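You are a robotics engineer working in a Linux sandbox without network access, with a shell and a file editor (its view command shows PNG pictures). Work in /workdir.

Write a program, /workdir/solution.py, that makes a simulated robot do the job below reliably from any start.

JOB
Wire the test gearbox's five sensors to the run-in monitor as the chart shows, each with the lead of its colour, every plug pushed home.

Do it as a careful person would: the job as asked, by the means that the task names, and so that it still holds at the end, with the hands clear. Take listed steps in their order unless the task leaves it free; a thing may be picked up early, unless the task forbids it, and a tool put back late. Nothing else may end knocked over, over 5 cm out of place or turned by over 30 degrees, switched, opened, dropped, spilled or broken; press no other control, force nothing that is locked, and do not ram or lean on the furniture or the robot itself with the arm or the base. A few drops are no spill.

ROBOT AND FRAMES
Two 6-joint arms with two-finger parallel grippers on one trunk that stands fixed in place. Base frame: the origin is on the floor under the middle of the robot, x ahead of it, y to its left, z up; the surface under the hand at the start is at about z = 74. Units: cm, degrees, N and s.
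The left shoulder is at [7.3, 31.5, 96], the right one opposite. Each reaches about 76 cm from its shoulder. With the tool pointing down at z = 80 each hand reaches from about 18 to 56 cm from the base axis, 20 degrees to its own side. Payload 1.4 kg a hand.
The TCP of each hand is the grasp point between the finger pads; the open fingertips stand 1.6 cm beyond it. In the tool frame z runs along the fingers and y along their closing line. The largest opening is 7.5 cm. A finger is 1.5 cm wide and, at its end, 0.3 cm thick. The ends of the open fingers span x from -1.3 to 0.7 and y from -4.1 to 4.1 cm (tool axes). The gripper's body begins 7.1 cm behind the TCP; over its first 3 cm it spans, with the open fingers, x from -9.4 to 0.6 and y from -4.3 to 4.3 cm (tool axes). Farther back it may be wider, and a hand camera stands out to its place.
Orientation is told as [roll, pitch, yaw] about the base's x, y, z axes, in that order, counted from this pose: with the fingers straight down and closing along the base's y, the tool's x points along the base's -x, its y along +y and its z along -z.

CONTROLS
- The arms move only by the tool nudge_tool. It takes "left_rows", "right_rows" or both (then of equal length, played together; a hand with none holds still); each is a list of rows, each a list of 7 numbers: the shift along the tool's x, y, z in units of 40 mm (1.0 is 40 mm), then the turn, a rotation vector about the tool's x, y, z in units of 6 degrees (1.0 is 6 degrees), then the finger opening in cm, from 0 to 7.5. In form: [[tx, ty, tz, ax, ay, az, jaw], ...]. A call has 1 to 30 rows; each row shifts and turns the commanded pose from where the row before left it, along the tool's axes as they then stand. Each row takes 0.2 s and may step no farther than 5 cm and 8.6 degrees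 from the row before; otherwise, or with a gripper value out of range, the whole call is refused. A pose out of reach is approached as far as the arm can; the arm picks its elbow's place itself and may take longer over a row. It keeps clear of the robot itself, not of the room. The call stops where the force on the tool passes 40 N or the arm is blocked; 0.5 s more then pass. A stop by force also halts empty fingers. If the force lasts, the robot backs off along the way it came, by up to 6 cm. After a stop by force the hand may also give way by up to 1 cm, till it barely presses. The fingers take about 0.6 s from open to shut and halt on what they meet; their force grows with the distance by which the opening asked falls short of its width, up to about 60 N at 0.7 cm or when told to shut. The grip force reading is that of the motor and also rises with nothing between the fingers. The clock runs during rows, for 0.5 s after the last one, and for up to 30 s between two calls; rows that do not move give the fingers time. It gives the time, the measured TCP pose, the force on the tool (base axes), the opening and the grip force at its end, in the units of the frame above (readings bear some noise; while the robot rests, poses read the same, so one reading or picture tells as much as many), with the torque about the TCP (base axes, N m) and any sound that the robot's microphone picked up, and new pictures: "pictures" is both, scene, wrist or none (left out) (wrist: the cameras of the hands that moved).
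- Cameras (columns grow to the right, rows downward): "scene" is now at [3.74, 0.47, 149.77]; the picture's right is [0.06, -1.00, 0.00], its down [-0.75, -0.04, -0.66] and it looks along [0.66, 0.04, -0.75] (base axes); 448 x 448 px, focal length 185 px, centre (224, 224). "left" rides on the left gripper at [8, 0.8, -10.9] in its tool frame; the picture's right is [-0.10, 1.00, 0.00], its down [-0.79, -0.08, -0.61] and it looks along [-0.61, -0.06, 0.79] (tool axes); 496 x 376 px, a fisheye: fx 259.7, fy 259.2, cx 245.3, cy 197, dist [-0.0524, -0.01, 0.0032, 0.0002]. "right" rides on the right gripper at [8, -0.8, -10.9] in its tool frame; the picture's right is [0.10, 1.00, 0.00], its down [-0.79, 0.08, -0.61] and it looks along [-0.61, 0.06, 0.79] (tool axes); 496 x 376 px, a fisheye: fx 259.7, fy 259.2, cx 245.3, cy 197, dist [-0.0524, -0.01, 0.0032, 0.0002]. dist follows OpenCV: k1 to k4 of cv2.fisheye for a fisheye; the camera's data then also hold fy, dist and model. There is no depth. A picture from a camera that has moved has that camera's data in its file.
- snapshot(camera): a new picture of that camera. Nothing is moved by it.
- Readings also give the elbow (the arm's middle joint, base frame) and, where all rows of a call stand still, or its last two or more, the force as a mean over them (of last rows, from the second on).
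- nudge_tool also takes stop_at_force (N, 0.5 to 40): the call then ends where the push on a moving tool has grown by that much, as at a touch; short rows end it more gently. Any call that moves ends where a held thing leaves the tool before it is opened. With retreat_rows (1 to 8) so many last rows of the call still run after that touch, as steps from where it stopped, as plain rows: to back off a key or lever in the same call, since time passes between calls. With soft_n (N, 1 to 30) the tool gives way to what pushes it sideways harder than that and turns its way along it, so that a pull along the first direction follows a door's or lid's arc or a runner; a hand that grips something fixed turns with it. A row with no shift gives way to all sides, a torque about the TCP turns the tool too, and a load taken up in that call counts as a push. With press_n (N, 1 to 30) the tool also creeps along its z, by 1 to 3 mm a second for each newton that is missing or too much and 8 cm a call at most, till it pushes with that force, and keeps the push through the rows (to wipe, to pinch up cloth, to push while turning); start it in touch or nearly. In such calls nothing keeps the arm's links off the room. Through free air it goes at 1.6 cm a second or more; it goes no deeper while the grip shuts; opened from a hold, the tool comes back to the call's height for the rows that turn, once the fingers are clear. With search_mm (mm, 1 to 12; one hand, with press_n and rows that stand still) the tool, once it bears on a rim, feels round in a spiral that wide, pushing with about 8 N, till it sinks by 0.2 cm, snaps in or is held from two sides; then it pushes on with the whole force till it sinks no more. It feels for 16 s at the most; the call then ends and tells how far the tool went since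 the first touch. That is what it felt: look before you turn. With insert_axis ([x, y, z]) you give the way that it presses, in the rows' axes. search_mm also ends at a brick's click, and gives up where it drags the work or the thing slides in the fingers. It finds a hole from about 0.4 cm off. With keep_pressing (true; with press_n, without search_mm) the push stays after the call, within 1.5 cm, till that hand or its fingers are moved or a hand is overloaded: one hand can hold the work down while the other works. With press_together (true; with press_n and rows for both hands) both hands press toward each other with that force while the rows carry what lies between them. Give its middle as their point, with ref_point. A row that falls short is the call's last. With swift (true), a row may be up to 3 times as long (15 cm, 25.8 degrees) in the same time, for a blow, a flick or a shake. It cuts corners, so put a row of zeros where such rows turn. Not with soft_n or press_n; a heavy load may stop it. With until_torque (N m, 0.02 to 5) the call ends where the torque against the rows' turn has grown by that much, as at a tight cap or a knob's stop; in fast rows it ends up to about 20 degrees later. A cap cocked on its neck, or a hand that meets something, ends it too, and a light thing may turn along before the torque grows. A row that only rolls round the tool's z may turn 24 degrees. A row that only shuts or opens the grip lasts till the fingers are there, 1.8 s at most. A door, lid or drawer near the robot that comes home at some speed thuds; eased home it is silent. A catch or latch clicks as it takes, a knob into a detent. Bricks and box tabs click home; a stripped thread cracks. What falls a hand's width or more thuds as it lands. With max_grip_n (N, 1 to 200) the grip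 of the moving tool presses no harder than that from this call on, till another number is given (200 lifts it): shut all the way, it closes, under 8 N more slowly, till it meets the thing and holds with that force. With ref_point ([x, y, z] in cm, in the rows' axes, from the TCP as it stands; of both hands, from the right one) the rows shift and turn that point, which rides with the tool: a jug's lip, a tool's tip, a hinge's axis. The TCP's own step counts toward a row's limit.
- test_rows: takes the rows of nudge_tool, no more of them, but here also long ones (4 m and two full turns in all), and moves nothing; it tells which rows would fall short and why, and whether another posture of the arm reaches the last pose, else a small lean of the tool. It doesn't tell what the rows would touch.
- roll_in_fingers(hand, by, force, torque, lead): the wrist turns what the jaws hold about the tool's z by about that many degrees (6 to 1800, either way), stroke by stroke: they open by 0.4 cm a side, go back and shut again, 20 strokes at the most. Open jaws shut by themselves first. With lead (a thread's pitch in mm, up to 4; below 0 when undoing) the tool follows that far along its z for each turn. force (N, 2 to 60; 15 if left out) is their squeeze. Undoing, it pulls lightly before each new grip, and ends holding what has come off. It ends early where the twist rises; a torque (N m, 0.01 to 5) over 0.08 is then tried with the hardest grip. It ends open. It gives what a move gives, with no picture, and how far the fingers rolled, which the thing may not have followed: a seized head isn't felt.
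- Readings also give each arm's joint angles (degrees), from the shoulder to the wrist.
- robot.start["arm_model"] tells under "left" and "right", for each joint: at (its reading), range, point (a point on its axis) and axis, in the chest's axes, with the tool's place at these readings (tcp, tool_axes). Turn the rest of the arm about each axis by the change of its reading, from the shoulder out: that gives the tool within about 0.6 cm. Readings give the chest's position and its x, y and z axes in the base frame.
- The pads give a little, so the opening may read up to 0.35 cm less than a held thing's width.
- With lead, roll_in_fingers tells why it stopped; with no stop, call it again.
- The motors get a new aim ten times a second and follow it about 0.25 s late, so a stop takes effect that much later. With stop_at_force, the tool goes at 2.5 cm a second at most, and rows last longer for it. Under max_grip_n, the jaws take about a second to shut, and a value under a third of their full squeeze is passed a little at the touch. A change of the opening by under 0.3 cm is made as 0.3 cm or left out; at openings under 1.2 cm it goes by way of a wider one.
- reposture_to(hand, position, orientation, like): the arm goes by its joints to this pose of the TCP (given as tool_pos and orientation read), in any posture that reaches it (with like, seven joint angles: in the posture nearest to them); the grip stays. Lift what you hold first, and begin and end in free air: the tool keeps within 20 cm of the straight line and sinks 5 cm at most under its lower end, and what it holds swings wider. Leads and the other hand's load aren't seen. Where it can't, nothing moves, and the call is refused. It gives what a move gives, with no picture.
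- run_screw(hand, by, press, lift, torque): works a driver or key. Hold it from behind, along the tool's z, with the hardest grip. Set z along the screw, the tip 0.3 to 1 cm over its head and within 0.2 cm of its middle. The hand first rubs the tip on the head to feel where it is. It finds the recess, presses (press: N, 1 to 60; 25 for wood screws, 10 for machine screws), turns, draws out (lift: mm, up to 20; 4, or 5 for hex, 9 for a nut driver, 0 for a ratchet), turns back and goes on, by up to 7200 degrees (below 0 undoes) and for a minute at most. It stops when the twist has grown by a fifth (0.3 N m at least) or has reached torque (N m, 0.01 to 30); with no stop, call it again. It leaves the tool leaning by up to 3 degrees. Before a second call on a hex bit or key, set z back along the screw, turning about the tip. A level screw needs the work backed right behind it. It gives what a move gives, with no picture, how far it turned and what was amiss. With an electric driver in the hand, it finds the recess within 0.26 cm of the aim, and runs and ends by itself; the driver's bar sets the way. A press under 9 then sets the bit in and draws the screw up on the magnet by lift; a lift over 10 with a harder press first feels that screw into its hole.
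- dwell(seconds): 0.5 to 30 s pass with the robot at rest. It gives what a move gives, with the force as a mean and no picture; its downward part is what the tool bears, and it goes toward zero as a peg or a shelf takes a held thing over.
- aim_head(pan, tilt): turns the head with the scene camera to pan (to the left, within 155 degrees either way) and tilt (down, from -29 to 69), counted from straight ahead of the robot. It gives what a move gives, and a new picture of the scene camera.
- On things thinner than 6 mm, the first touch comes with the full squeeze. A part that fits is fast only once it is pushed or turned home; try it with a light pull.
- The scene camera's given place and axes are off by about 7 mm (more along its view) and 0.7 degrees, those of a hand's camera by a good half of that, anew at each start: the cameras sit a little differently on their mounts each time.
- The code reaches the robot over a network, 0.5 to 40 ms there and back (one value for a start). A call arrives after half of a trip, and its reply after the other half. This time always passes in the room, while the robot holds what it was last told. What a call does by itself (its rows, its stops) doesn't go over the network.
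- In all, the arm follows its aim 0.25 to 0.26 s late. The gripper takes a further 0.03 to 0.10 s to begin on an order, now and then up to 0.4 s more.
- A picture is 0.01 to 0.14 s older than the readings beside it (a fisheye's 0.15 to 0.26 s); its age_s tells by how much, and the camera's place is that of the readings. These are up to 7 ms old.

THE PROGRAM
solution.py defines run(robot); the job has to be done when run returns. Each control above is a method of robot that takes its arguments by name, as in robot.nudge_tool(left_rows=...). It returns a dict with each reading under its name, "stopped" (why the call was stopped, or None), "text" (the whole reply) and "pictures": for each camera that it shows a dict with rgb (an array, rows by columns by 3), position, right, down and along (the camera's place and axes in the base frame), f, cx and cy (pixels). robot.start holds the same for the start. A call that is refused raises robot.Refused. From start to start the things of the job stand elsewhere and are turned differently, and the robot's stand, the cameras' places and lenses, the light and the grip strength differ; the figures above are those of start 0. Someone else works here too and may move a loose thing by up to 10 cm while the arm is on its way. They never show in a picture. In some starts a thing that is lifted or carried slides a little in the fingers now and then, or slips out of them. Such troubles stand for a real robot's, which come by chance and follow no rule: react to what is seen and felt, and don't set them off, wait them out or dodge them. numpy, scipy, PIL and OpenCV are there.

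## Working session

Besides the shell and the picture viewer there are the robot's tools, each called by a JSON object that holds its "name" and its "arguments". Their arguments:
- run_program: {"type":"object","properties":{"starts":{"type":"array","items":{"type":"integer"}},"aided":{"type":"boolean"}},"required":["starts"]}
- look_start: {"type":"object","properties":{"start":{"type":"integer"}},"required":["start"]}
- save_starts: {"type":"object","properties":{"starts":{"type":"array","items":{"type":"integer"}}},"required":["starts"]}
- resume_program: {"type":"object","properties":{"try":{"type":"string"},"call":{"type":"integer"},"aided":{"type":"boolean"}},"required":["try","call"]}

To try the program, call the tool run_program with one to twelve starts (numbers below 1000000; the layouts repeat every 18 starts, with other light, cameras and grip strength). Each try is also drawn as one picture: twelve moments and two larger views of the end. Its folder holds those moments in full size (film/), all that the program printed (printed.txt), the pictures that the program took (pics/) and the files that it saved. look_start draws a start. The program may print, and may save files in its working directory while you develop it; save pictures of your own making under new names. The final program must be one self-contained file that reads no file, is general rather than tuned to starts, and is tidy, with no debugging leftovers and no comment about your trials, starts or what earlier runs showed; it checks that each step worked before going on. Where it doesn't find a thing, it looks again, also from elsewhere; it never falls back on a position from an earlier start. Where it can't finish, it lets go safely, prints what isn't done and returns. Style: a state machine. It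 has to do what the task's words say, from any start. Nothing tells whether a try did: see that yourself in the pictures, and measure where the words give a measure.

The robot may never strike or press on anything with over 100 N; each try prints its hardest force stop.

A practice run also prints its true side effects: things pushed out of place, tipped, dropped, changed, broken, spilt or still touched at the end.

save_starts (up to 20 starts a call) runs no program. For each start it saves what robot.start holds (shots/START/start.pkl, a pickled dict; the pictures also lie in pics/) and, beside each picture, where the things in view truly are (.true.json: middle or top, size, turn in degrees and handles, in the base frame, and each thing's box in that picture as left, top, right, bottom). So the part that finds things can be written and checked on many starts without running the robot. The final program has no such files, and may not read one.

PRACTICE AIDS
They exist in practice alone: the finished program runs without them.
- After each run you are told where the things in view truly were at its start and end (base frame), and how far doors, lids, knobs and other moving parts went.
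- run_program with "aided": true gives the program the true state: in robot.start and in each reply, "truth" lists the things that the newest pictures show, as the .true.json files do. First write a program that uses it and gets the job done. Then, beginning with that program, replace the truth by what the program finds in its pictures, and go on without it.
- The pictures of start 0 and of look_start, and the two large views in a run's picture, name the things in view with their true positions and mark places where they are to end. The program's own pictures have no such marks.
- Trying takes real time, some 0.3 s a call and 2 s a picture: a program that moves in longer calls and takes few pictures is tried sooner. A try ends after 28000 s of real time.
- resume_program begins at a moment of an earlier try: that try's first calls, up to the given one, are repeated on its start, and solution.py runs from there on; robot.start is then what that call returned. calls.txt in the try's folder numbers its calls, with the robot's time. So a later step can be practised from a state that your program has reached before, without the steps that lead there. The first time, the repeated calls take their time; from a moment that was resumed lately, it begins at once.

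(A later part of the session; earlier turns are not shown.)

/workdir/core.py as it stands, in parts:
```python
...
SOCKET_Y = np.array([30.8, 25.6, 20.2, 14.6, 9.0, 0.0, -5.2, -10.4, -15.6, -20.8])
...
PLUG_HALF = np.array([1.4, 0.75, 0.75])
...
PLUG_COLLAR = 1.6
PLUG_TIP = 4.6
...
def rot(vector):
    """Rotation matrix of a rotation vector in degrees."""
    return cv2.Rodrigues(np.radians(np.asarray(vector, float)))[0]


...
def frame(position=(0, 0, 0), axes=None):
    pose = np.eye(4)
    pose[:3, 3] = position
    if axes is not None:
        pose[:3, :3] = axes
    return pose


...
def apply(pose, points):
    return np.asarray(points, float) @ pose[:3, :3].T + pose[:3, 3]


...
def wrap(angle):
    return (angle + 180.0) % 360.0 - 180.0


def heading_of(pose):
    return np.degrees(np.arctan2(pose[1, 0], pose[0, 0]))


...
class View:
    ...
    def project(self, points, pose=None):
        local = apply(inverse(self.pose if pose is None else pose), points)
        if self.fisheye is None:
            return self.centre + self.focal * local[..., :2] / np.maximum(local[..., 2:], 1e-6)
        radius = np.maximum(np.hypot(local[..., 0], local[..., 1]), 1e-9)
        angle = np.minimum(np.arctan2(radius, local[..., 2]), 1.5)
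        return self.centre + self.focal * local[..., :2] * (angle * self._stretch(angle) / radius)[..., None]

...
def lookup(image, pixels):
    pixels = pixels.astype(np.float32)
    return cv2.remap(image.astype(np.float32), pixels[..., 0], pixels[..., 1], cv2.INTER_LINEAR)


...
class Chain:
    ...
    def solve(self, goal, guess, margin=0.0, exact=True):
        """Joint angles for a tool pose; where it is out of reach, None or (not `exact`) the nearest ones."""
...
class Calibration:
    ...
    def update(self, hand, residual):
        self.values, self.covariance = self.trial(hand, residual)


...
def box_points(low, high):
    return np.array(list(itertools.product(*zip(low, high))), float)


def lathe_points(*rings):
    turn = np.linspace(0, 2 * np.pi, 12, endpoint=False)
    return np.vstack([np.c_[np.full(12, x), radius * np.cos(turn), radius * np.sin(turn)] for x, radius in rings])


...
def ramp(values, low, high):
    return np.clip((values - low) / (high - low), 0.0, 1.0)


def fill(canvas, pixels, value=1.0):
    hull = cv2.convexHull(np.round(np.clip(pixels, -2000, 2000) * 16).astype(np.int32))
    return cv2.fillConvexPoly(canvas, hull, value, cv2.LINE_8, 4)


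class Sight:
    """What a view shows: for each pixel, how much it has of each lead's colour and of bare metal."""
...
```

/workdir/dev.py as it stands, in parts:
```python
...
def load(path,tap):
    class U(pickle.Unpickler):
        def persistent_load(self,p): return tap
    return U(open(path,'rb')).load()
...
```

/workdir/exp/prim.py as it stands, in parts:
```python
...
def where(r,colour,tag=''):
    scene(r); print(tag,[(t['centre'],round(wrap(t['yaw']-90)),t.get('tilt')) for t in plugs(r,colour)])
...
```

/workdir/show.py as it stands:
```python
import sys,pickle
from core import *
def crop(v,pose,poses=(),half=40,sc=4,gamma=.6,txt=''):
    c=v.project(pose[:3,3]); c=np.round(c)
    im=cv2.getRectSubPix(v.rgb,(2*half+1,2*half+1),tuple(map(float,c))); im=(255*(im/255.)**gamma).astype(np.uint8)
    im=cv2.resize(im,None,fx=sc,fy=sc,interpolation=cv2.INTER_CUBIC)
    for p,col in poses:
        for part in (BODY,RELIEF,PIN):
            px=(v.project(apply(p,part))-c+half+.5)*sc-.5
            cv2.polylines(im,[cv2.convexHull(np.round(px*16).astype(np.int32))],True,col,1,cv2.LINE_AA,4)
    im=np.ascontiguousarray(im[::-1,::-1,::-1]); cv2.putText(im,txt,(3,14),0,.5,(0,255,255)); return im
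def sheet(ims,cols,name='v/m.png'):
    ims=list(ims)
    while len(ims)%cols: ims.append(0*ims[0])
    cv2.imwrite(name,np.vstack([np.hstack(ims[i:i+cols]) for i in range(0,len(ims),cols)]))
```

View /workdir/v/m.png

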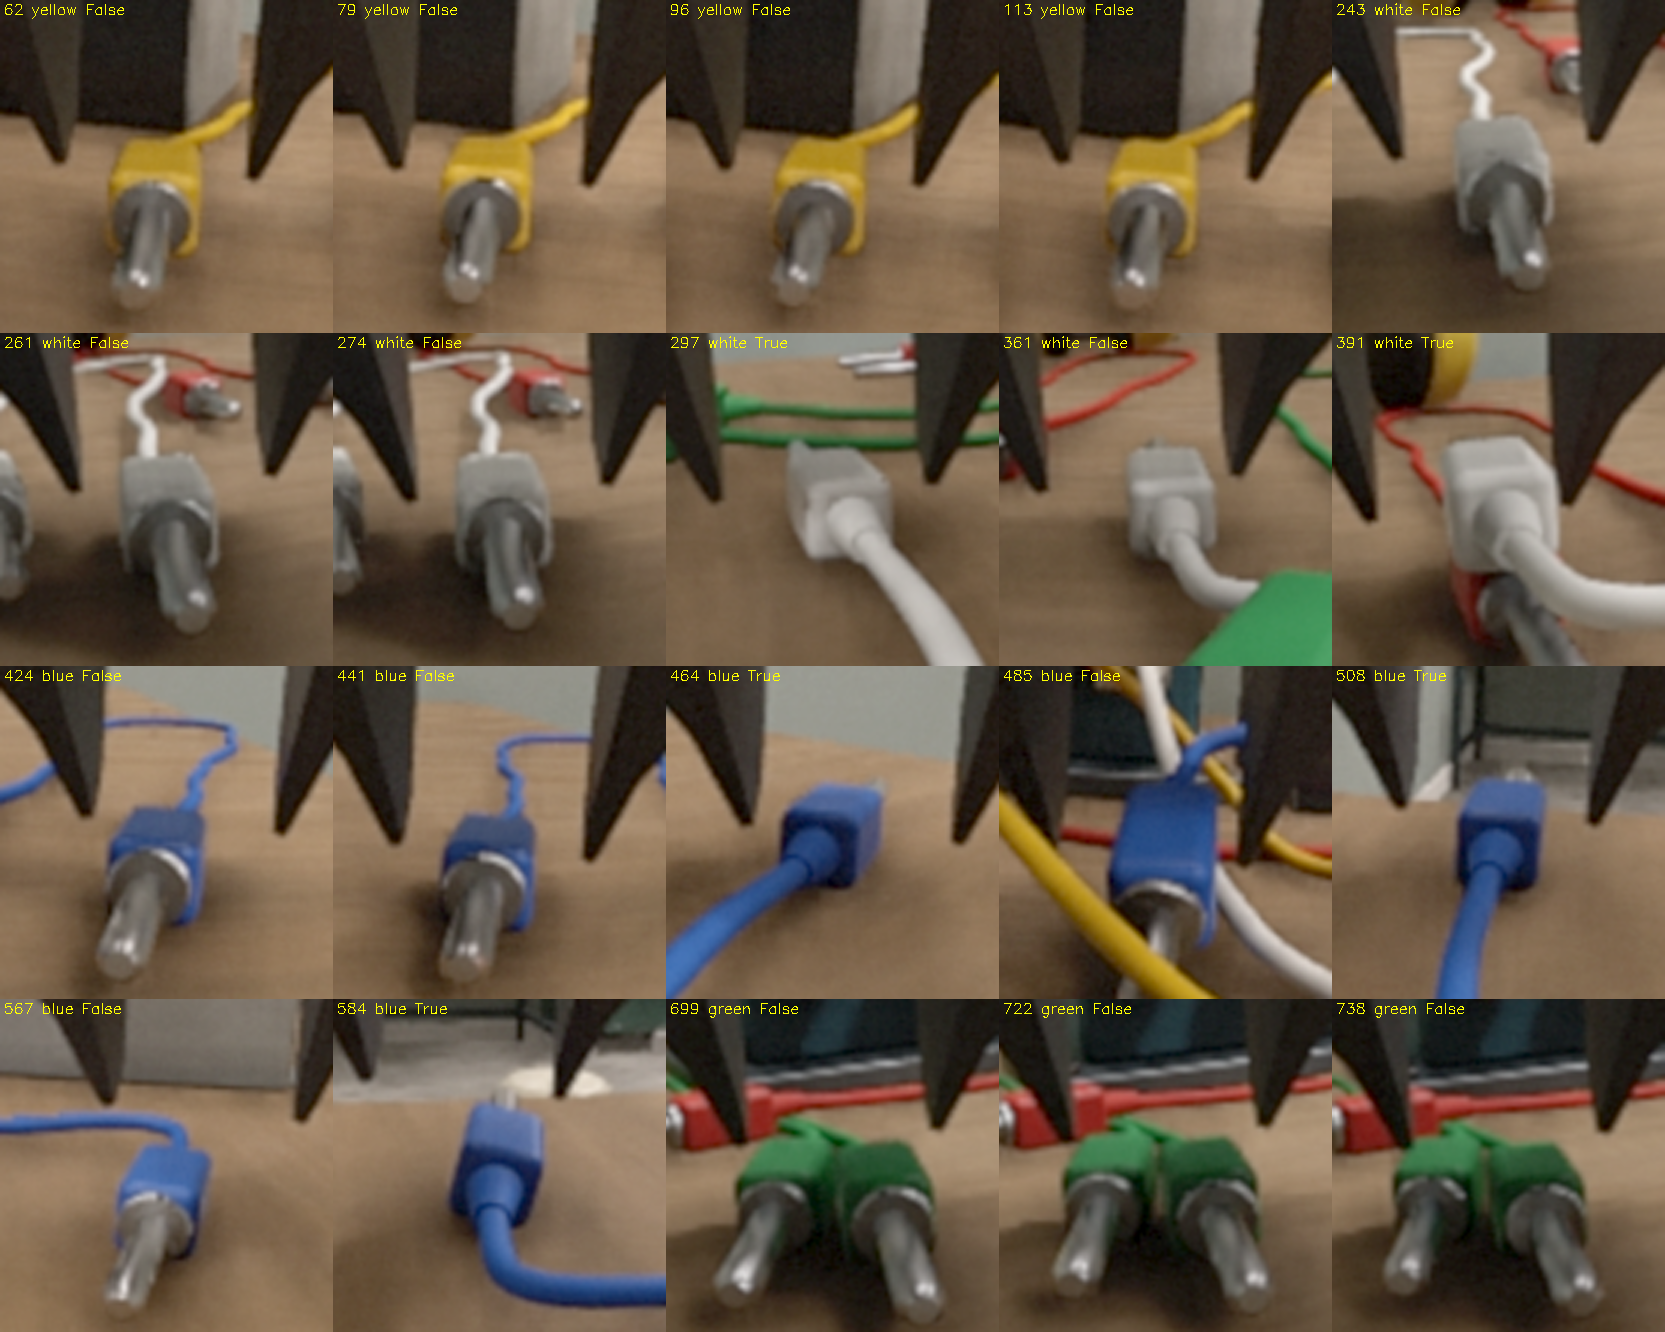

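```bash
cd /workdir/runs; for d in 006_start0 006_start4 006_start12 019_start0 019_start2 022_start0; do echo $d; ls -la --time-style=full-iso $d | head -12; ls -la --time-style=full-iso $d/ck 2>/dev/null | sed -n '4p;$p'; done; nproc; free -g
```

```text
006_start0
total 26932
drwxr-xr-x  4 agent agent     4096 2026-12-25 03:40:20.469446539 +0000 .
drwxr-xr-x 27 agent agent     4096 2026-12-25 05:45:32.033721081 +0000 ..
-rw-r--r--  1 agent agent      997 1970-01-01 00:00:00.000000000 +0000 calls.txt
drwxr-xr-x  2 agent agent     4096 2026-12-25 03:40:20.461446539 +0000 film
-rw-r--r--  1 agent agent  1095028 1970-01-01 00:00:00.000000000 +0000 film.png
-rw-r--r--  1 agent agent 26455616 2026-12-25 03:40:15.513446358 +0000 log.pkl
drwxr-xr-x  2 agent agent     4096 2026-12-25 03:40:14.328335685 +0000 pics
-rw-r--r--  1 agent agent        0 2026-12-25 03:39:00.213840593 +0000 printed.txt
-rw-r--r--  1 agent agent     1491 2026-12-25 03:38:59.896258512 +0000 solution.py
006_start4
total 26960
drwxr-xr-x  4 agent agent     4096 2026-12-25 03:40:22.305446606 +0000 .
drwxr-xr-x 27 agent agent     4096 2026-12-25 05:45:32.033721081 +0000 ..
-rw-r--r--  1 agent agent      997 1970-01-01 00:00:00.000000000 +0000 calls.txt
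drwxr-xr-x  2 agent agent     4096 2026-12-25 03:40:22.297446606 +0000 film
-rw-r--r--  1 agent agent  1125508 1970-01-01 00:00:00.000000000 +0000 film.png
-rw-r--r--  1 agent agent 26455590 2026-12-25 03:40:17.309446424 +0000 log.pkl
drwxr-xr-x  2 agent agent     4096 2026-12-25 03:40:16.202712584 +0000 pics
-rw-r--r--  1 agent agent        0 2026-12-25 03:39:02.388798393 +0000 printed.txt
-rw-r--r--  1 agent agent     1491 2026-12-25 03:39:02.068271062 +0000 solution.py
006_start12
total 26908
drwxr-xr-x  4 agent agent     4096 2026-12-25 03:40:19.849446517 +0000 .
drwxr-xr-x 27 agent agent     4096 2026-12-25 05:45:32.033721081 +0000 ..
-rw-r--r--  1 agent agent      997 1970-01-01 00:00:00.000000000 +0000 calls.txt
drwxr-xr-x  2 agent agent     4096 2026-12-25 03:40:19.841446516 +0000 film
-rw-r--r--  1 agent agent  1069995 1970-01-01 00:00:00.000000000 +0000 film.png
-rw-r--r--  1 agent agent 26455667 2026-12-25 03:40:14.881446335 +0000 log.pkl
drwxr-xr-x  2 agent agent     4096 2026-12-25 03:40:13.718952182 +0000 pics
-rw-r--r--  1 agent agent        0 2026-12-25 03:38:58.397988801 +0000 printed.txt
-rw-r--r--  1 agent agent     1491 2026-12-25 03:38:58.075043780 +0000 solution.py
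019_start0
total 5996
drwxr-xr-x  5 agent agent    4096 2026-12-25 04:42:27.957582776 +0000 .
drwxr-xr-x 27 agent agent    4096 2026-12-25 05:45:32.033721081 +0000 ..
-rw-r--r--  1 agent agent    1035 1970-01-01 00:00:00.000000000 +0000 calls.txt
drwxr-xr-x  2 agent agent    4096 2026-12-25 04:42:01.197581798 +0000 ck
drwxr-xr-x  2 agent agent    4096 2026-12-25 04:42:27.945582776 +0000 film
-rw-r--r--  1 agent agent 1098955 1970-01-01 00:00:00.000000000 +0000 film.png
-rw-r--r--  1 agent agent 5002456 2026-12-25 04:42:14.665582290 +0000 log.pkl
drwxr-xr-x  2 agent agent    4096 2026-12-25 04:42:14.657032486 +0000 pics
-rw-r--r--  1 agent agent    2112 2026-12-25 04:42:14.829582296 +0000 printed.txt
-rw-r--r--  1 agent agent      97 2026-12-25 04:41:24.554083353 +0000 solution.py
-rw-r--r-- 1 agent agent 24867 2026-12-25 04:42:01.202517868 +0000 0041.pkl
-rw-r--r-- 1 agent agent 24867 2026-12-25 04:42:01.202517868 +0000 0041.pkl
019_start2
total 8592
drwxr-xr-x  5 agent agent    4096 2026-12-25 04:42:49.117583549 +0000 .
drwxr-xr-x 27 agent agent    4096 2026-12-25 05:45:32.033721081 +0000 ..
-rw-r--r--  1 agent agent    1251 1970-01-01 00:00:00.000000000 +0000 calls.txt
drwxr-xr-x  2 agent agent    4096 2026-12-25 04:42:37.377583120 +0000 ck
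drwxr-xr-x  2 agent agent    4096 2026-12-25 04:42:49.109583549 +0000 film
-rw-r--r--  1 agent agent 1134483 1970-01-01 00:00:00.000000000 +0000 film.png
-rw-r--r--  1 agent agent 7630758 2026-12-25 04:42:40.245583225 +0000 log.pkl
drwxr-xr-x  2 agent agent    4096 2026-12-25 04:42:40.238766452 +0000 pics
-rw-r--r--  1 agent agent    2439 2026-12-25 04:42:40.417583231 +0000 printed.txt
-rw-r--r--  1 agent agent      97 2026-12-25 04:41:24.375653163 +0000 solution.py
-rw-r--r-- 1 agent agent 24872 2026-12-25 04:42:02.467905373 +0000 0041.pkl
-rw-r--r-- 1 agent agent 24969 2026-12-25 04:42:37.384059122 +0000 0063.pkl
022_start0
total 62336
drwxr-xr-x  5 agent agent     4096 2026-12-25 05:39:11.205707162 +0000 .
drwxr-xr-x 27 agent agent     4096 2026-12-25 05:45:32.033721081 +0000 ..
-rw-r--r--  1 agent agent    24732 1970-01-01 00:00:00.000000000 +0000 calls.txt
drwxr-xr-x  2 agent agent    12288 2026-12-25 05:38:26.116245632 +0000 ck
-rw-r--r--  1 agent agent    22042 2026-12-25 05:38:26.105705514 +0000 dev.txt
drwxr-xr-x  2 agent agent     4096 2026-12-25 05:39:11.109707158 +0000 film
-rw-r--r--  1 agent agent  1110860 1970-01-01 00:00:00.000000000 +0000 film.png
-rw-r--r--  1 agent agent 62595545 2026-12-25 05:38:28.457848092 +0000 log.pkl
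drwxr-xr-x  2 agent agent    20480 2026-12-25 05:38:26.094405053 +0000 pics
-rw-r--r--  1 agent agent     4247 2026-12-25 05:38:28.457848092 +0000 printed.txt
-rw-r--r--  1 agent agent      105 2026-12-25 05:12:34.343626165 +0000 solution.py
-rw-r--r-- 1 agent agent 3011892 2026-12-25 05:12:35.945922829 +0000 0001_read_chart.pkl
-rw-r--r-- 1 agent agent 1294780 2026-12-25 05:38:26.116245632 +0000 1114_inspect.pkl
2
               total        used        free      shared  buff/cache   available
Mem:               3           0           3           0           0           3
Swap:              0           0           0
```

```bash
cd /workdir; cat > v1.py <<'E'
import sys; sys.path.insert(0,'/workdir')
from show import *
D=pickle.load(open(f'data/022_start0.pkl','rb'))
ims=[]
for d in D:
    if d['tag']=='hover' and d['words'][1]>.5:
        p=d['words'][0]
        ims.append(crop(d['views'][-1],p,[],half=55,sc=3,txt=f"{d['n']} {d['colour']} {d['forward']}"))
sheet(ims[2:42:2],5)
ims=[]
for d in D:
    if d['tag']=='aim':
        p=d['tool']@d['held']
        ims.append(crop(d['views'][-1],p,[],half=55,sc=3,txt=f"{d['n']} {d['colour']} {d['forward']}"))
for d in D:
    if d['tag']=='seat':
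        p=d['stand']@frame([-1.6,SOCKET_Y[d['socket']],5])
        ims.append(crop(d['views'][-1],p,[],half=55,sc=3,txt=f"{d['n']} {d['colour']} {d['forward']}"))
sheet(ims[:9]+ims[9::2],5,'v/m2.png')
E
python v1.py
```

```text
(no output)
```

View /workdir/v/m.png

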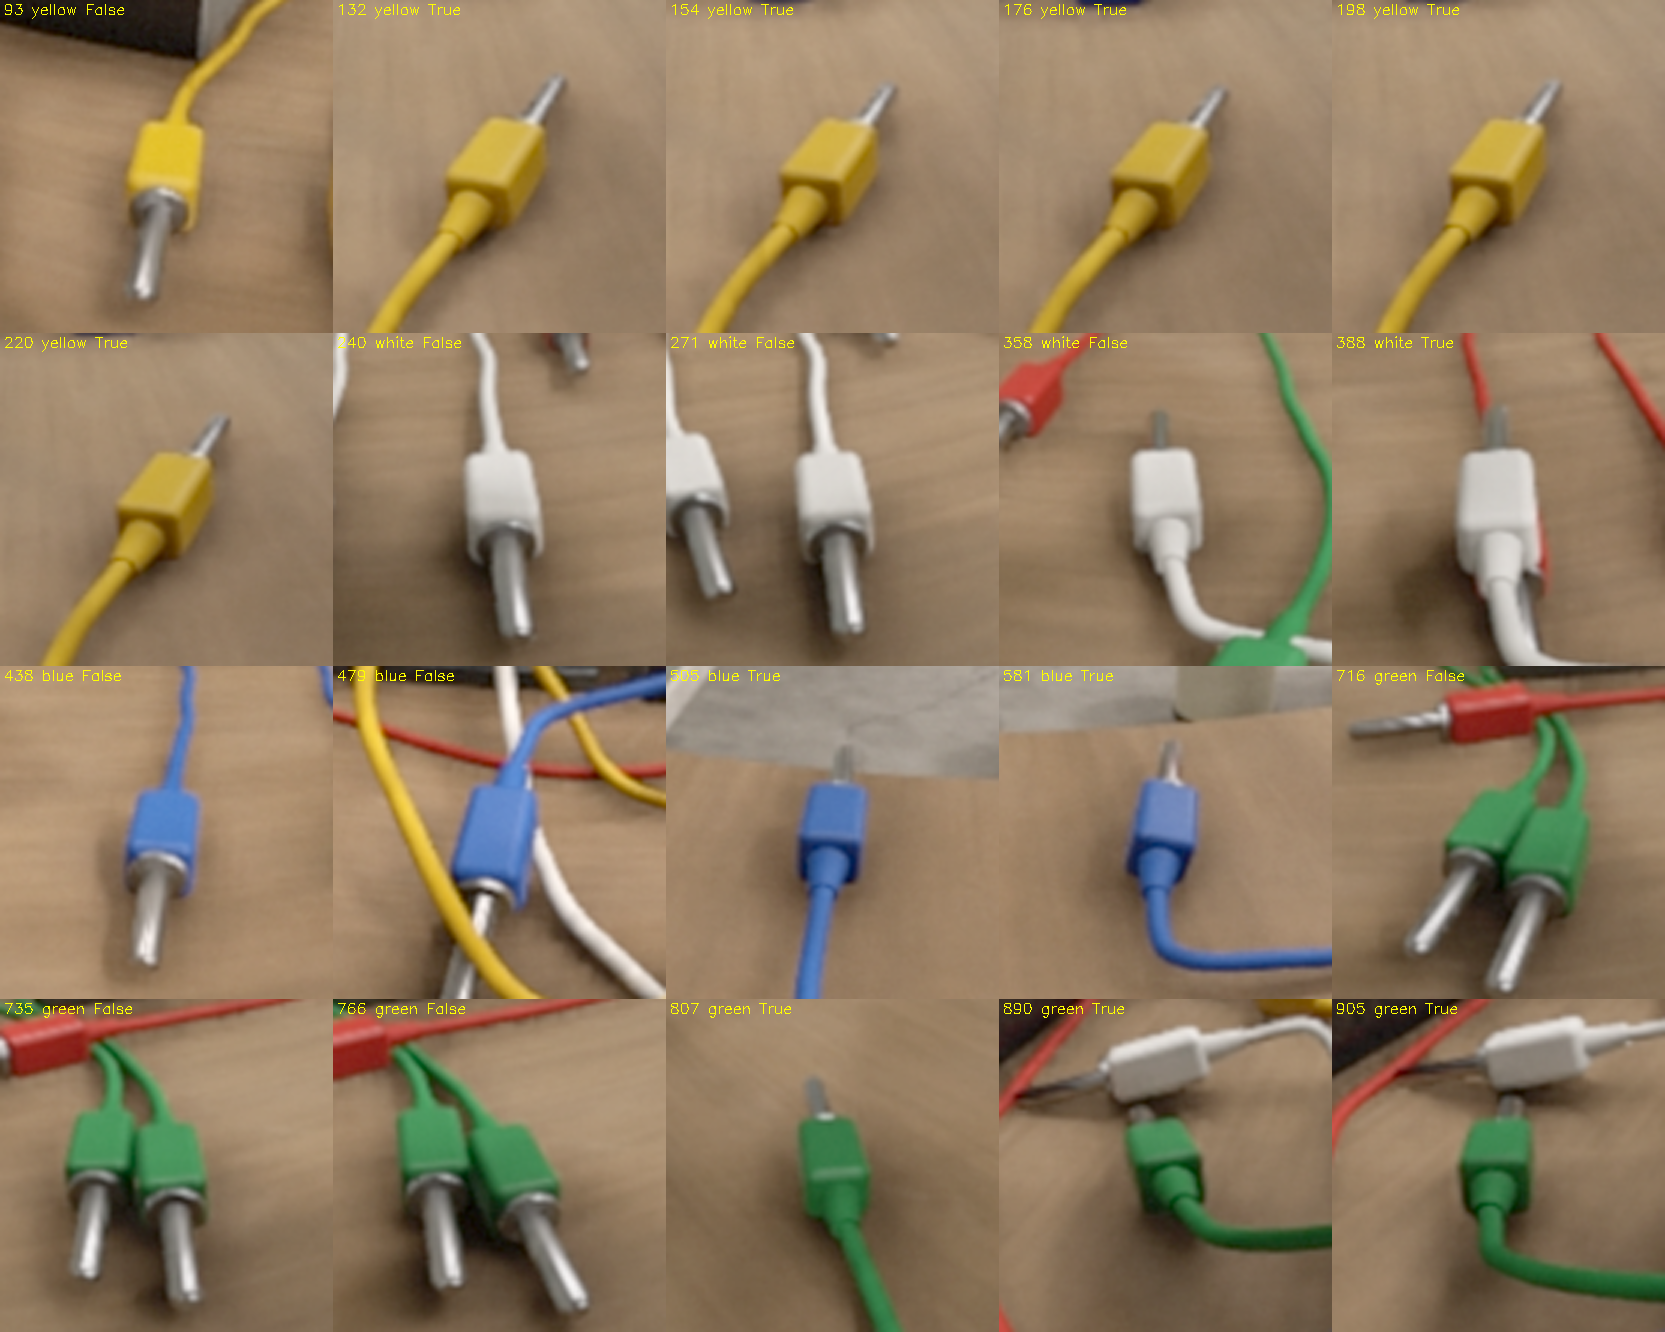

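View /workdir/v/m2.png

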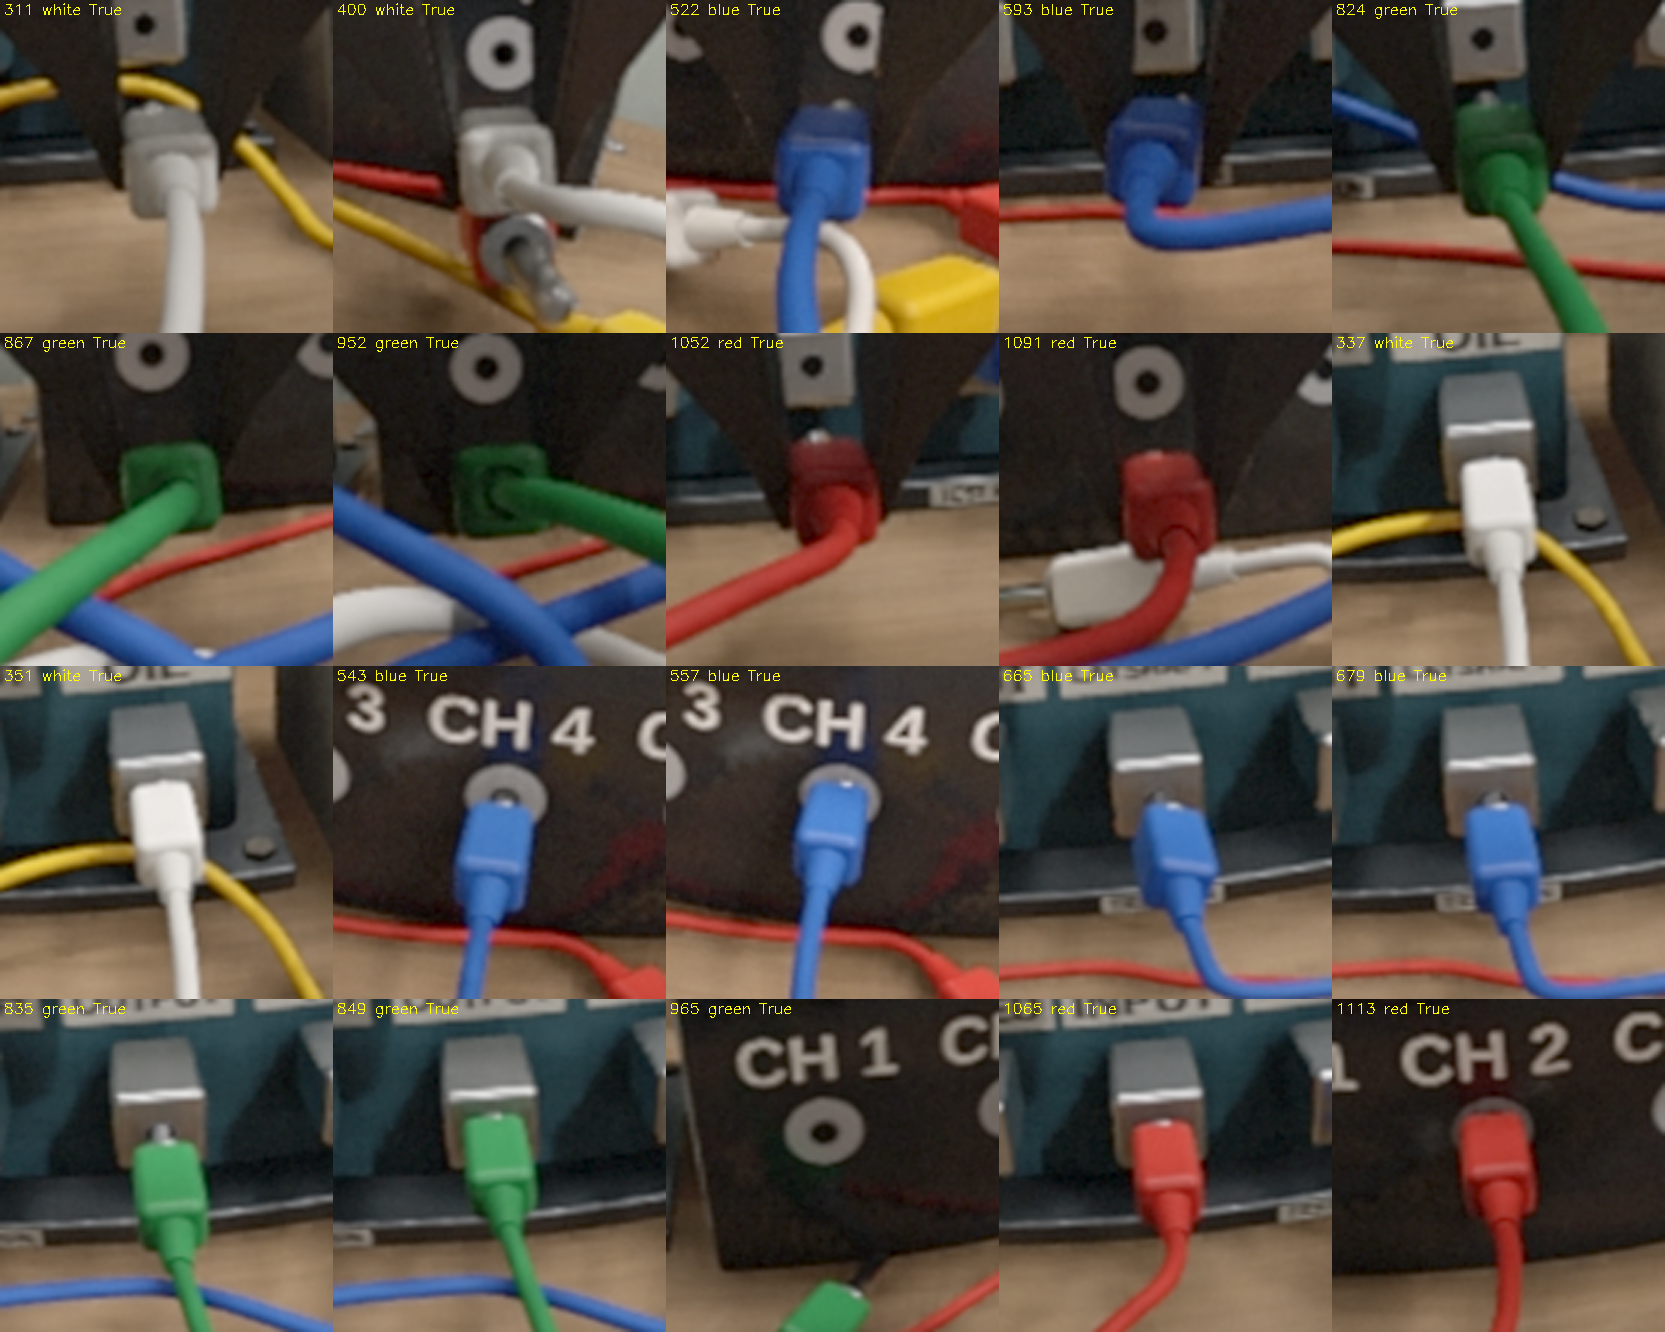

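```bash
cd /workdir; cat > ef.py <<'E'
from core import *
def rounded_box(half, radius):
    corner = np.array([v for v in itertools.product((0.0, 0.5, 1.0), repeat=3) if max(v) == 1.0])
    corner = np.asarray(half) - radius + radius * corner / np.linalg.norm(corner, axis=1)[:, None]
    return np.vstack([corner * signs for signs in box_points([-1] * 3, [1] * 3)])
BODY = rounded_box(PLUG_HALF, 0.2)
RELIEF = lathe_points((-PLUG_HALF[0], 0.5), (-2.8, 0.3))
COLLAR = lathe_points((PLUG_HALF[0], 0.65), (PLUG_COLLAR, 0.65))
PIN = lathe_points((PLUG_COLLAR, 0.3), (PLUG_TIP - 0.2, 0.3), (PLUG_TIP, 0.15))
PARTS = (BODY, RELIEF, COLLAR, PIN)

def contour(view, pose, parts=(0,1,3)):
    """Points on the plug's outline in a view (plug frame), their outward normals in the picture, and their parts."""
    pixels = [view.project(apply(pose, part)).astype(np.float32) for part in PARTS]
    hulls = [cv2.convexHull(p, returnPoints=False)[:, 0] for p in pixels]
    found = []
    for index in parts:
        ring = np.r_[hulls[index], hulls[index][0]]
        points, flat = PARTS[index][ring], pixels[index][ring]
        run = np.r_[0.0, np.cumsum(np.linalg.norm(np.diff(flat, axis=0), axis=1))]
        stations = np.arange(0.0, run[-1], 2.5)
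        def at(values, shift=0.0):
            return np.stack([np.interp((stations + shift) % run[-1], run, column) for column in values.T], -1)
        along = at(flat, 1.0) - at(flat, -1.0)
        normals = np.c_[along[:, 1], -along[:, 0]] / np.linalg.norm(along, axis=1)[:, None]
        for point, pixel, normal in zip(at(points), at(flat), normals):
            if all(cv2.pointPolygonTest(pixels[other][hulls[other]], tuple(pixel), True) < -1.5 for other in range(4) if other != index):
                found.append([*point, *normal, index])
    found = np.array(found).reshape(-1, 6)
    return found[:, :3], found[:, 3:5], found[:, 5]

def edges(sight, own, pixels, normals, metal, reach):
    """Offsets along the normals to where the plug's colour ends, and how clear each such edge is."""
    offsets = np.arange(-reach - 3.0, reach + 3.01, 0.5)
    line = pixels[:, None] + offsets[:, None] * normals[:, None]
    sideways = (normals[:, ::-1] * [1, -1])[:, None]
    colour = np.mean([lookup(sight.view.rgb, line + k * sideways) for k in (-1.2, 0, 1.2)], 0)
    slope = np.linalg.norm(ndimage.gaussian_filter1d(colour, 1.4, axis=1, order=1), axis=2) * 2
    inside = np.where(metal[:, None], lookup(sight.grey, line), lookup(own, line))
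    drop = np.clip(ndimage.gaussian_filter1d(inside, 3.0, axis=1, order=1) * -8.0, 0, 1)
    peak = (slope >= np.roll(slope, 1, 1)) & (slope > np.roll(slope, -1, 1)) & (np.abs(offsets) <= reach)
    clear = peak * drop * slope / (slope + 4.0)
    best = (clear * np.exp(-0.5 * (offsets / reach) ** 2)).argmax(1).clip(1, len(offsets) - 2)
    rows = np.arange(len(best))
    a, b, c = (slope[rows, best + k] for k in (-1, 0, 1))
    return offsets[best] + 0.25 * (c - a) / np.maximum(2 * b - a - c, 1e-3) * peak[rows, best], clear[rows, best]

def own_map(sight, colour, pose):
    if colour != "white":
        return sight.maps[colour]
    inside = fill(np.zeros(sight.light.shape, np.uint8), sight.view.project(apply(pose, BODY)), 1) > 0
    return sight.grey * ramp(sight.light - np.percentile((sight.light * sight.grey)[inside], 65), -0.9, -0.2)

def trace(sights, colour, place, spread, reaches=(9.0, 6.0, 4.0, 2.5), parts=(0,1,3), dbg=None, start=None):
    spread = np.asarray(spread, float)
    values = 0 * spread if start is None else start
    for reach in reaches:
        pose, marks = place(values), []
        for sight in sights:
            points, normals, part = contour(sight.view, pose, parts)
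            pixels = sight.view.project(apply(pose, points))
            offsets, clear = edges(sight, own_map(sight, colour, pose), pixels, normals, part == 3, reach)
            marks.append((sight.view, points, normals, pixels + offsets[:, None] * normals, clear, part))
        def misses(values):
            pose = place(values)
            return np.concatenate([((view.project(apply(pose, points)) - found) * normals).sum(1) for view, points, normals, found, *_ in marks])
        weight = np.concatenate([clear * np.where(part == 0, 1.0, 0.3) for *_, clear, part in marks])
        for _ in range(3):
            error = misses(values)
            slope = np.array([(misses(values + 1e-3 * e) - error) / 1e-3 for e in np.diag(spread)]).T
            trust = weight / (1.0 + (error / (0.3 * reach)) ** 2) ** 2 / 4.0
            normal = slope.T @ (slope * trust[:, None]) + np.eye(len(values))
            values = values - spread * np.linalg.solve(normal, slope.T @ (trust * error) + values / spread)
    error = misses(values)
    body = np.concatenate([m[5] for m in marks]) == 0
    if dbg is not None: dbg.update(marks=marks, error=error, values=values, sd=spread*np.sqrt(np.diag(np.linalg.inv(normal))))
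    return place(values), np.mean(((np.abs(error) < 1.2) & (weight > 0.2))[body])

def crop2(v,pose,marks=None,half=50,sc=4,gamma=.6,txt=''):
    c=np.round(v.project(pose[:3,3]))
    im=cv2.getRectSubPix(v.rgb,(2*half+1,2*half+1),tuple(map(float,c))); im=(255*(im/255.)**gamma).astype(np.uint8)
    im=cv2.resize(im,None,fx=sc,fy=sc,interpolation=cv2.INTER_CUBIC)
    T=lambda p:np.round(((p-c+half+.5)*sc-.5)*16).astype(np.int32)
    for part in PARTS: cv2.polylines(im,[cv2.convexHull(T(v.project(apply(pose,part))))],True,(0,255,255),1,cv2.LINE_AA,4)
    if marks:
        for p,w in zip(marks[3],marks[4]):
            if w>.2: cv2.circle(im,tuple(map(int,T(p))),24,(255,0,255),-1,cv2.LINE_AA,4)
    im=np.ascontiguousarray(im[::-1,::-1,::-1]); cv2.putText(im,txt,(3,14),0,.5,(0,255,255)); return im
E
cat > v1.py <<'E'
import sys,time; sys.path.insert(0,'/workdir')
from show import sheet,pickle
from ef import *
np.set_printoptions(precision=2,suppress=True,linewidth=200)
D=pickle.load(open(f'data/022_start0.pkl','rb'))
ims=[]
for d in D:
    if d['tag']=='hover' and d['words'][1]>.5:
        p=d['words'][0]; v=d['views'][-1]; S=Sight(v); g={}; t0=time.time()
        q,sh=trace([S],d['colour'],lambda x:p@frame(x[:3],rot(x[3:])),[.6,.3,.6,4,6,6],dbg=g,reaches=(5,4,2.5,2.5))
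        T=[t for t in v.truth if t['name']==d['colour']+' plug']; t=min(T,key=lambda t:np.linalg.norm(t['centre']-p[:3,3]))
        e=g['error']; m=g['marks'][0]; ok=m[4]>.3
        print(d['n'],d['hand'][0],d['colour'],int(d['forward']),g['values'],'sd',g['sd'][[0,2,4,5]],round(sh,2),'true',t['centre'][2],t['tilt'],round(wrap(heading_of(q)-t['yaw']+90)),'res',[round(np.median(e[ok&(m[5]==k)]),2) if (ok&(m[5]==k)).any() else None for k in (0,1,3)],round(time.time()-t0,2))
        ims.append(crop2(v,q,m,txt=f"{d['n']} {sh:.2f}"))
sheet(ims[2:50:4],4)
E
python v1.py
```

```text
59 r yellow 0 [ 0.04 -0.01 -0.22 -0.08 -0.61  1.7 ] sd [0.45 0.28 4.73 1.88] 0.91 true 74.7 90 0 res [np.float64(0.16), np.float64(0.05), np.float64(-0.08)] 0.01
76 r yellow 0 [ 0.01 -0.02 -0.24 -0.41 -0.54  1.7 ] sd [0.47 0.29 5.23 1.99] 0.87 true 74.7 90 0 res [np.float64(0.26), None, np.float64(1.97)] 0.01
93 r yellow 0 [ 0.03  0.   -0.28  0.22 -0.62  0.22] sd [0.45 0.28 4.62 1.98] 0.94 true 74.7 90 -1 res [np.float64(0.27), np.float64(0.38), np.float64(0.01)] 0.01
110 r yellow 0 [ 0.02 -0.02 -0.25 -0.41 -0.6   1.47] sd [0.47 0.29 5.31 2.08] 0.9 true 74.7 90 -2 res [np.float64(0.27), np.float64(0.41), np.float64(-0.17)] 0.01
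132 l yellow 1 [-0.13 -0.03  0.   -0.37 -1.32  0.1 ] sd [0.38 0.25 3.84 3.02] 0.89 true 74.7 90 179 res [np.float64(-0.33), np.float64(-0.12), np.float64(0.26)] 0.01
143 l yellow 1 [-0.04 -0.04 -0.05 -0.24 -0.37  0.72] sd [0.41 0.23 4.44 3.42] 0.76 true 74.7 90 179 res [np.float64(-0.3), np.float64(0.11), np.float64(-0.92)] 0.01
154 l yellow 1 [-0.03 -0.04 -0.   -0.22 -0.6   0.6 ] sd [0.41 0.24 3.87 2.97] 0.84 true 74.7 90 180 res [np.float64(-0.22), np.float64(0.02), np.float64(0.24)] 0.01
165 l yellow 1 [-0.06 -0.06 -0.03 -0.34 -0.98 -0.02] sd [0.41 0.23 4.47 3.82] 0.7 true 74.7 90 178 res [np.float64(-0.53), np.float64(0.84), np.float64(-0.95)] 0.01
176 l yellow 1 [-0.08 -0.03 -0.03 -0.31 -0.02 -0.02] sd [0.42 0.23 4.12 3.55] 0.76 true 74.7 90 179 res [np.float64(-0.25), np.float64(0.28), np.float64(1.39)] 0.01
187 l yellow 1 [-0.1  -0.02 -0.03 -0.38 -0.62  0.33] sd [0.43 0.23 4.44 3.49] 0.76 true 74.7 90 179 res [np.float64(-0.37), np.float64(-0.09), np.float64(0.16)] 0.01
198 l yellow 1 [-0.06 -0.04 -0.02 -0.29 -0.85 -0.4 ] sd [0.4  0.24 4.47 3.38] 0.85 true 74.7 90 178 res [np.float64(-0.23), np.float64(0.85), np.float64(-1.66)] 0.01
209 l yellow 1 [-0.07 -0.06 -0.03 -0.26 -0.48 -0.27] sd [0.39 0.24 4.19 3.3 ] 0.78 true 74.7 90 178 res [np.float64(-0.35), np.float64(0.53), np.float64(-1.91)] 0.01
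220 l yellow 1 [-0.03 -0.06 -0.04 -0.34 -0.64  0.51] sd [0.41 0.24 4.48 3.24] 0.73 true 74.7 90 179 res [np.float64(-0.3), np.float64(0.18), np.float64(-0.95)] 0.01
231 l yellow 1 [-0.03 -0.05 -0.02 -0.34  0.01  0.6 ] sd [0.43 0.24 4.34 3.15] 0.77 true 74.7 90 179 res [np.float64(-0.43), np.float64(0.35), np.float64(-0.71)] 0.01
240 l white 0 [-0.    0.03 -0.18 -0.24 -1.38 -0.07] sd [0.41 0.26 4.1  1.32] 0.73 true 74.7 90 -2 res [np.float64(0.15), np.float64(-0.17), np.float64(0.98)] 0.02
258 l white 0 [ 0.1  -0.   -0.19 -0.08 -1.69  0.24] sd [0.4  0.27 2.99 1.22] 0.77 true 74.7 90 -2 res [np.float64(-0.07), np.float64(-0.45), np.float64(0.29)] 0.01
271 l white 0 [ 0.03  0.03 -0.19 -0.24 -1.6  -0.76] sd [0.41 0.26 3.12 1.27] 0.77 true 74.7 90 -2 res [np.float64(0.04), np.float64(-0.13), np.float64(0.46)] 0.01
294 l white 1 [ 0.06 -0.   -0.14 -0.16  0.71 -0.84] sd [0.44 0.27 3.92 1.79] 0.87 true 74.7 90 178 res [np.float64(0.15), np.float64(0.3), np.float64(-0.01)] 0.02
358 l white 0 [-0.1   0.02 -0.21 -0.33  0.03 -1.55] sd [0.46 0.27 5.74 2.  ] 0.87 true 74.7 90 -9 res [np.float64(0.38), np.float64(1.13), np.float64(-0.56)] 0.01
385 l white 1 [-0.07 -0.01  0.01 -0.05 -0.67 -0.05] sd [0.49 0.28 4.42 2.29] 0.75 true 76.3 90 174 res [np.float64(-0.51), np.float64(-0.27), np.float64(-0.02)] 0.01
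388 l white 1 [-0.08  0.04 -0.05 -0.23  0.17 -0.54] sd [0.49 0.3  4.47 2.76] 0.55 true 76.3 90 169 res [np.float64(-0.25), np.float64(1.37), np.float64(1.02)] 0.01
421 r blue 0 [ 0.11 -0.01 -0.25  0.15 -0.76  0.12] sd [0.45 0.28 4.48 1.72] 0.9 true 74.7 90 -1 res [np.float64(0.04), np.float64(-0.13), np.float64(2.03)] 0.01
438 r blue 0 [ 0.04 -0.01 -0.2  -0.   -1.64  0.65] sd [0.41 0.25 3.64 1.64] 0.9 true 74.7 90 0 res [np.float64(0.02), np.float64(-0.39), np.float64(0.75)] 0.01
461 r blue 1 [ 0.05  0.01 -0.18  0.52  0.93  1.24] sd [0.46 0.27 4.84 2.74] 0.72 true 74.7 90 -178 res [np.float64(0.43), np.float64(-1.1), np.float64(0.88)] 0.01
479 r blue 0 [ 0.13 -0.    0.    0.6  -0.29 -2.55] sd [0.51 0.29 5.61 2.66] 0.59 true 75.2 72 102 res [np.float64(-0.81), np.float64(-0.62), np.float64(-0.17)] 0.01
482 r blue 0 [ 0.17 -0.01  0.01  0.61  0.18 -1.25] sd [0.41 0.29 4.32 1.95] 0.55 true 75.2 72 102 res [np.float64(-0.86), np.float64(0.06), np.float64(-0.5)] 0.01
505 r blue 1 [ 0.11 -0.   -0.18 -0.48  0.42  0.37] sd [0.46 0.28 5.13 2.47] 0.73 true 74.7 90 179 res [np.float64(0.47), np.float64(2.66), np.float64(-0.37)] 0.01
564 r blue 0 [-0.   -0.06 -0.04 -0.2  -0.17  0.03] sd [0.45 0.41 3.67 1.41] 0.39 true 74.7 90 -24 res [np.float64(0.83), np.float64(0.96), np.float64(0.11)] 0.01
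581 r blue 1 [ 0.02  0.05 -0.11  0.13 -0.12  0.65] sd [0.46 0.31 4.84 2.07] 0.71 true 74.9 90 0 res [np.float64(0.83), np.float64(1.39), np.float64(0.21)] 0.01
696 l green 0 [ 0.09  0.02 -0.13 -0.03 -0.15  0.13] sd [0.41 0.34 4.09 2.25] 0.39 true 74.7 90 7 res [np.float64(0.02), np.float64(-0.02), np.float64(0.83)] 0.01
716 l green 0 [ 0.12 -0.05 -0.14  0.03 -0.5   1.3 ] sd [0.39 0.27 3.81 2.72] 0.53 true 74.7 90 -2 res [np.float64(0.02), np.float64(-0.26), np.float64(0.26)] 0.01
719 l green 0 [ 0.08  0.   -0.08 -0.11 -0.04  0.19] sd [0.4  0.34 4.13 2.23] 0.32 true 74.7 90 5 res [np.float64(-0.06), np.float64(0.44), np.float64(0.83)] 0.01
735 l green 0 [ 0.02 -0.01 -0.    0.01  0.02  0.25] sd [0.43 0.38 4.08 1.65] 0.47 true 74.7 90 4 res [np.float64(-0.03), np.float64(-0.08), np.float64(0.47)] 0.01
750 l green 0 [-0.02  0.01 -0.05 -0.01  0.06  0.34] sd [0.45 0.39 4.06 1.62] 0.39 true 74.7 90 5 res [np.float64(0.14), np.float64(0.04), np.float64(0.68)] 0.01
766 l green 0 [ 0.11  0.01 -0.11 -0.03  0.32 -0.04] sd [0.39 0.34 3.77 2.12] 0.32 true 74.7 90 7 res [np.float64(0.14), np.float64(0.32), np.float64(0.76)] 0.01
784 l green 0 [ 0.05 -0.07 -0.04  0.02  0.13  0.34] sd [0.5  0.39 5.46 4.16] 0.34 true 74.7 90 -6 res [np.float64(-0.14), np.float64(-0.42), np.float64(-1.76)] 0.01
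807 l green 1 [ 0.04  0.02 -0.17 -0.45  0.18 -0.36] sd [0.49 0.29 5.4  1.87] 0.83 true 74.8 90 7 res [np.float64(0.46), np.float64(0.01), np.float64(-0.23)] 0.01
856 l green 1 [ 0.01 -0.01 -0.19 -0.01  0.49  0.06] sd [0.46 0.27 5.25 2.18] 0.66 true 74.7 83 -1 res [np.float64(0.19), np.float64(0.73), np.float64(2.38)] 0.01
890 l green 1 [ 0.09  0.06 -0.11 -0.02  0.7  -1.74] sd [0.47 0.29 5.44 2.76] 0.76 true 74.9 78 -99 res [np.float64(0.39), None, np.float64(0.35)] 0.01
902 l green 1 [ 0.17  0.07 -0.01 -0.17  0.08 -0.81] sd [0.41 0.3  5.08 3.49] 0.52 true 74.9 78 -95 res [np.float64(0.54), np.float64(-0.16), np.float64(0.39)] 0.01
905 l green 1 [ 0.1   0.01  0.1  -0.11  0.54 -1.15] sd [0.42 0.34 5.71 2.32] 0.84 true 74.9 78 -102 res [np.float64(-0.02), np.float64(0.99), np.float64(-1.25)] 0.01
917 l green 1 [ 0.17  0.09 -0.01 -0.14  0.58  0.06] sd [0.42 0.3  5.1  2.83] 0.52 true 74.9 78 -96 res [np.float64(0.43), np.float64(-0.91), np.float64(0.32)] 0.01
929 l green 1 [ 0.12  0.09 -0.07 -0.15  0.71  0.17] sd [0.45 0.3  5.4  3.81] 0.5 true 74.9 78 -97 res [np.float64(0.32), np.float64(-1.24), np.float64(0.48)] 0.01
941 l green 1 [ 0.06  0.05 -0.09 -0.13  0.78 -0.44] sd [0.44 0.29 5.27 3.56] 0.58 true 74.9 78 -97 res [np.float64(0.37), np.float64(-1.58), np.float64(0.85)] 0.01
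975 l green 1 [ 0.03 -0.02 -0.01  0.02  0.09  0.37] sd [0.5  0.33 5.9  3.44] 0.38 true 74.9 77 -38 res [np.float64(0.0), None, None] 0.01
987 l green 1 [-0.    0.03  0.03 -0.34  0.03  0.29] sd [0.5  0.35 5.88 3.54] 0.45 true 74.9 77 -40 res [np.float64(-0.46), None, None] 0.01
999 l red 1 [ 0.08  0.01 -0.07 -0.1   0.13 -1.24] sd [0.37 0.26 3.78 3.27] 0.54 true 74.7 90 -3 res [np.float64(0.47), np.float64(-0.89), np.float64(-0.28)] 0.01
1008 l red 0 [ 0.11  0.05 -0.33  0.36 -0.67 -0.93] sd [0.44 0.29 4.66 1.25] 0.81 true 74.7 90 -2 res [np.float64(0.08), np.float64(0.12), np.float64(0.24)] 0.01
1035 l red 1 [ 0.06 -0.01 -0.19  0.1  -0.25 -0.23] sd [0.48 0.3  4.52 2.05] 0.81 true 74.7 90 178 res [np.float64(0.68), np.float64(2.22), np.float64(0.09)] 0.01
1082 l red 1 [ 0.04 -0.01 -0.16 -0.25 -0.27  0.33] sd [0.49 0.29 4.09 1.76] 0.56 true 74.8 90 154 res [np.float64(0.67), np.float64(0.73), np.float64(0.09)] 0.01
```

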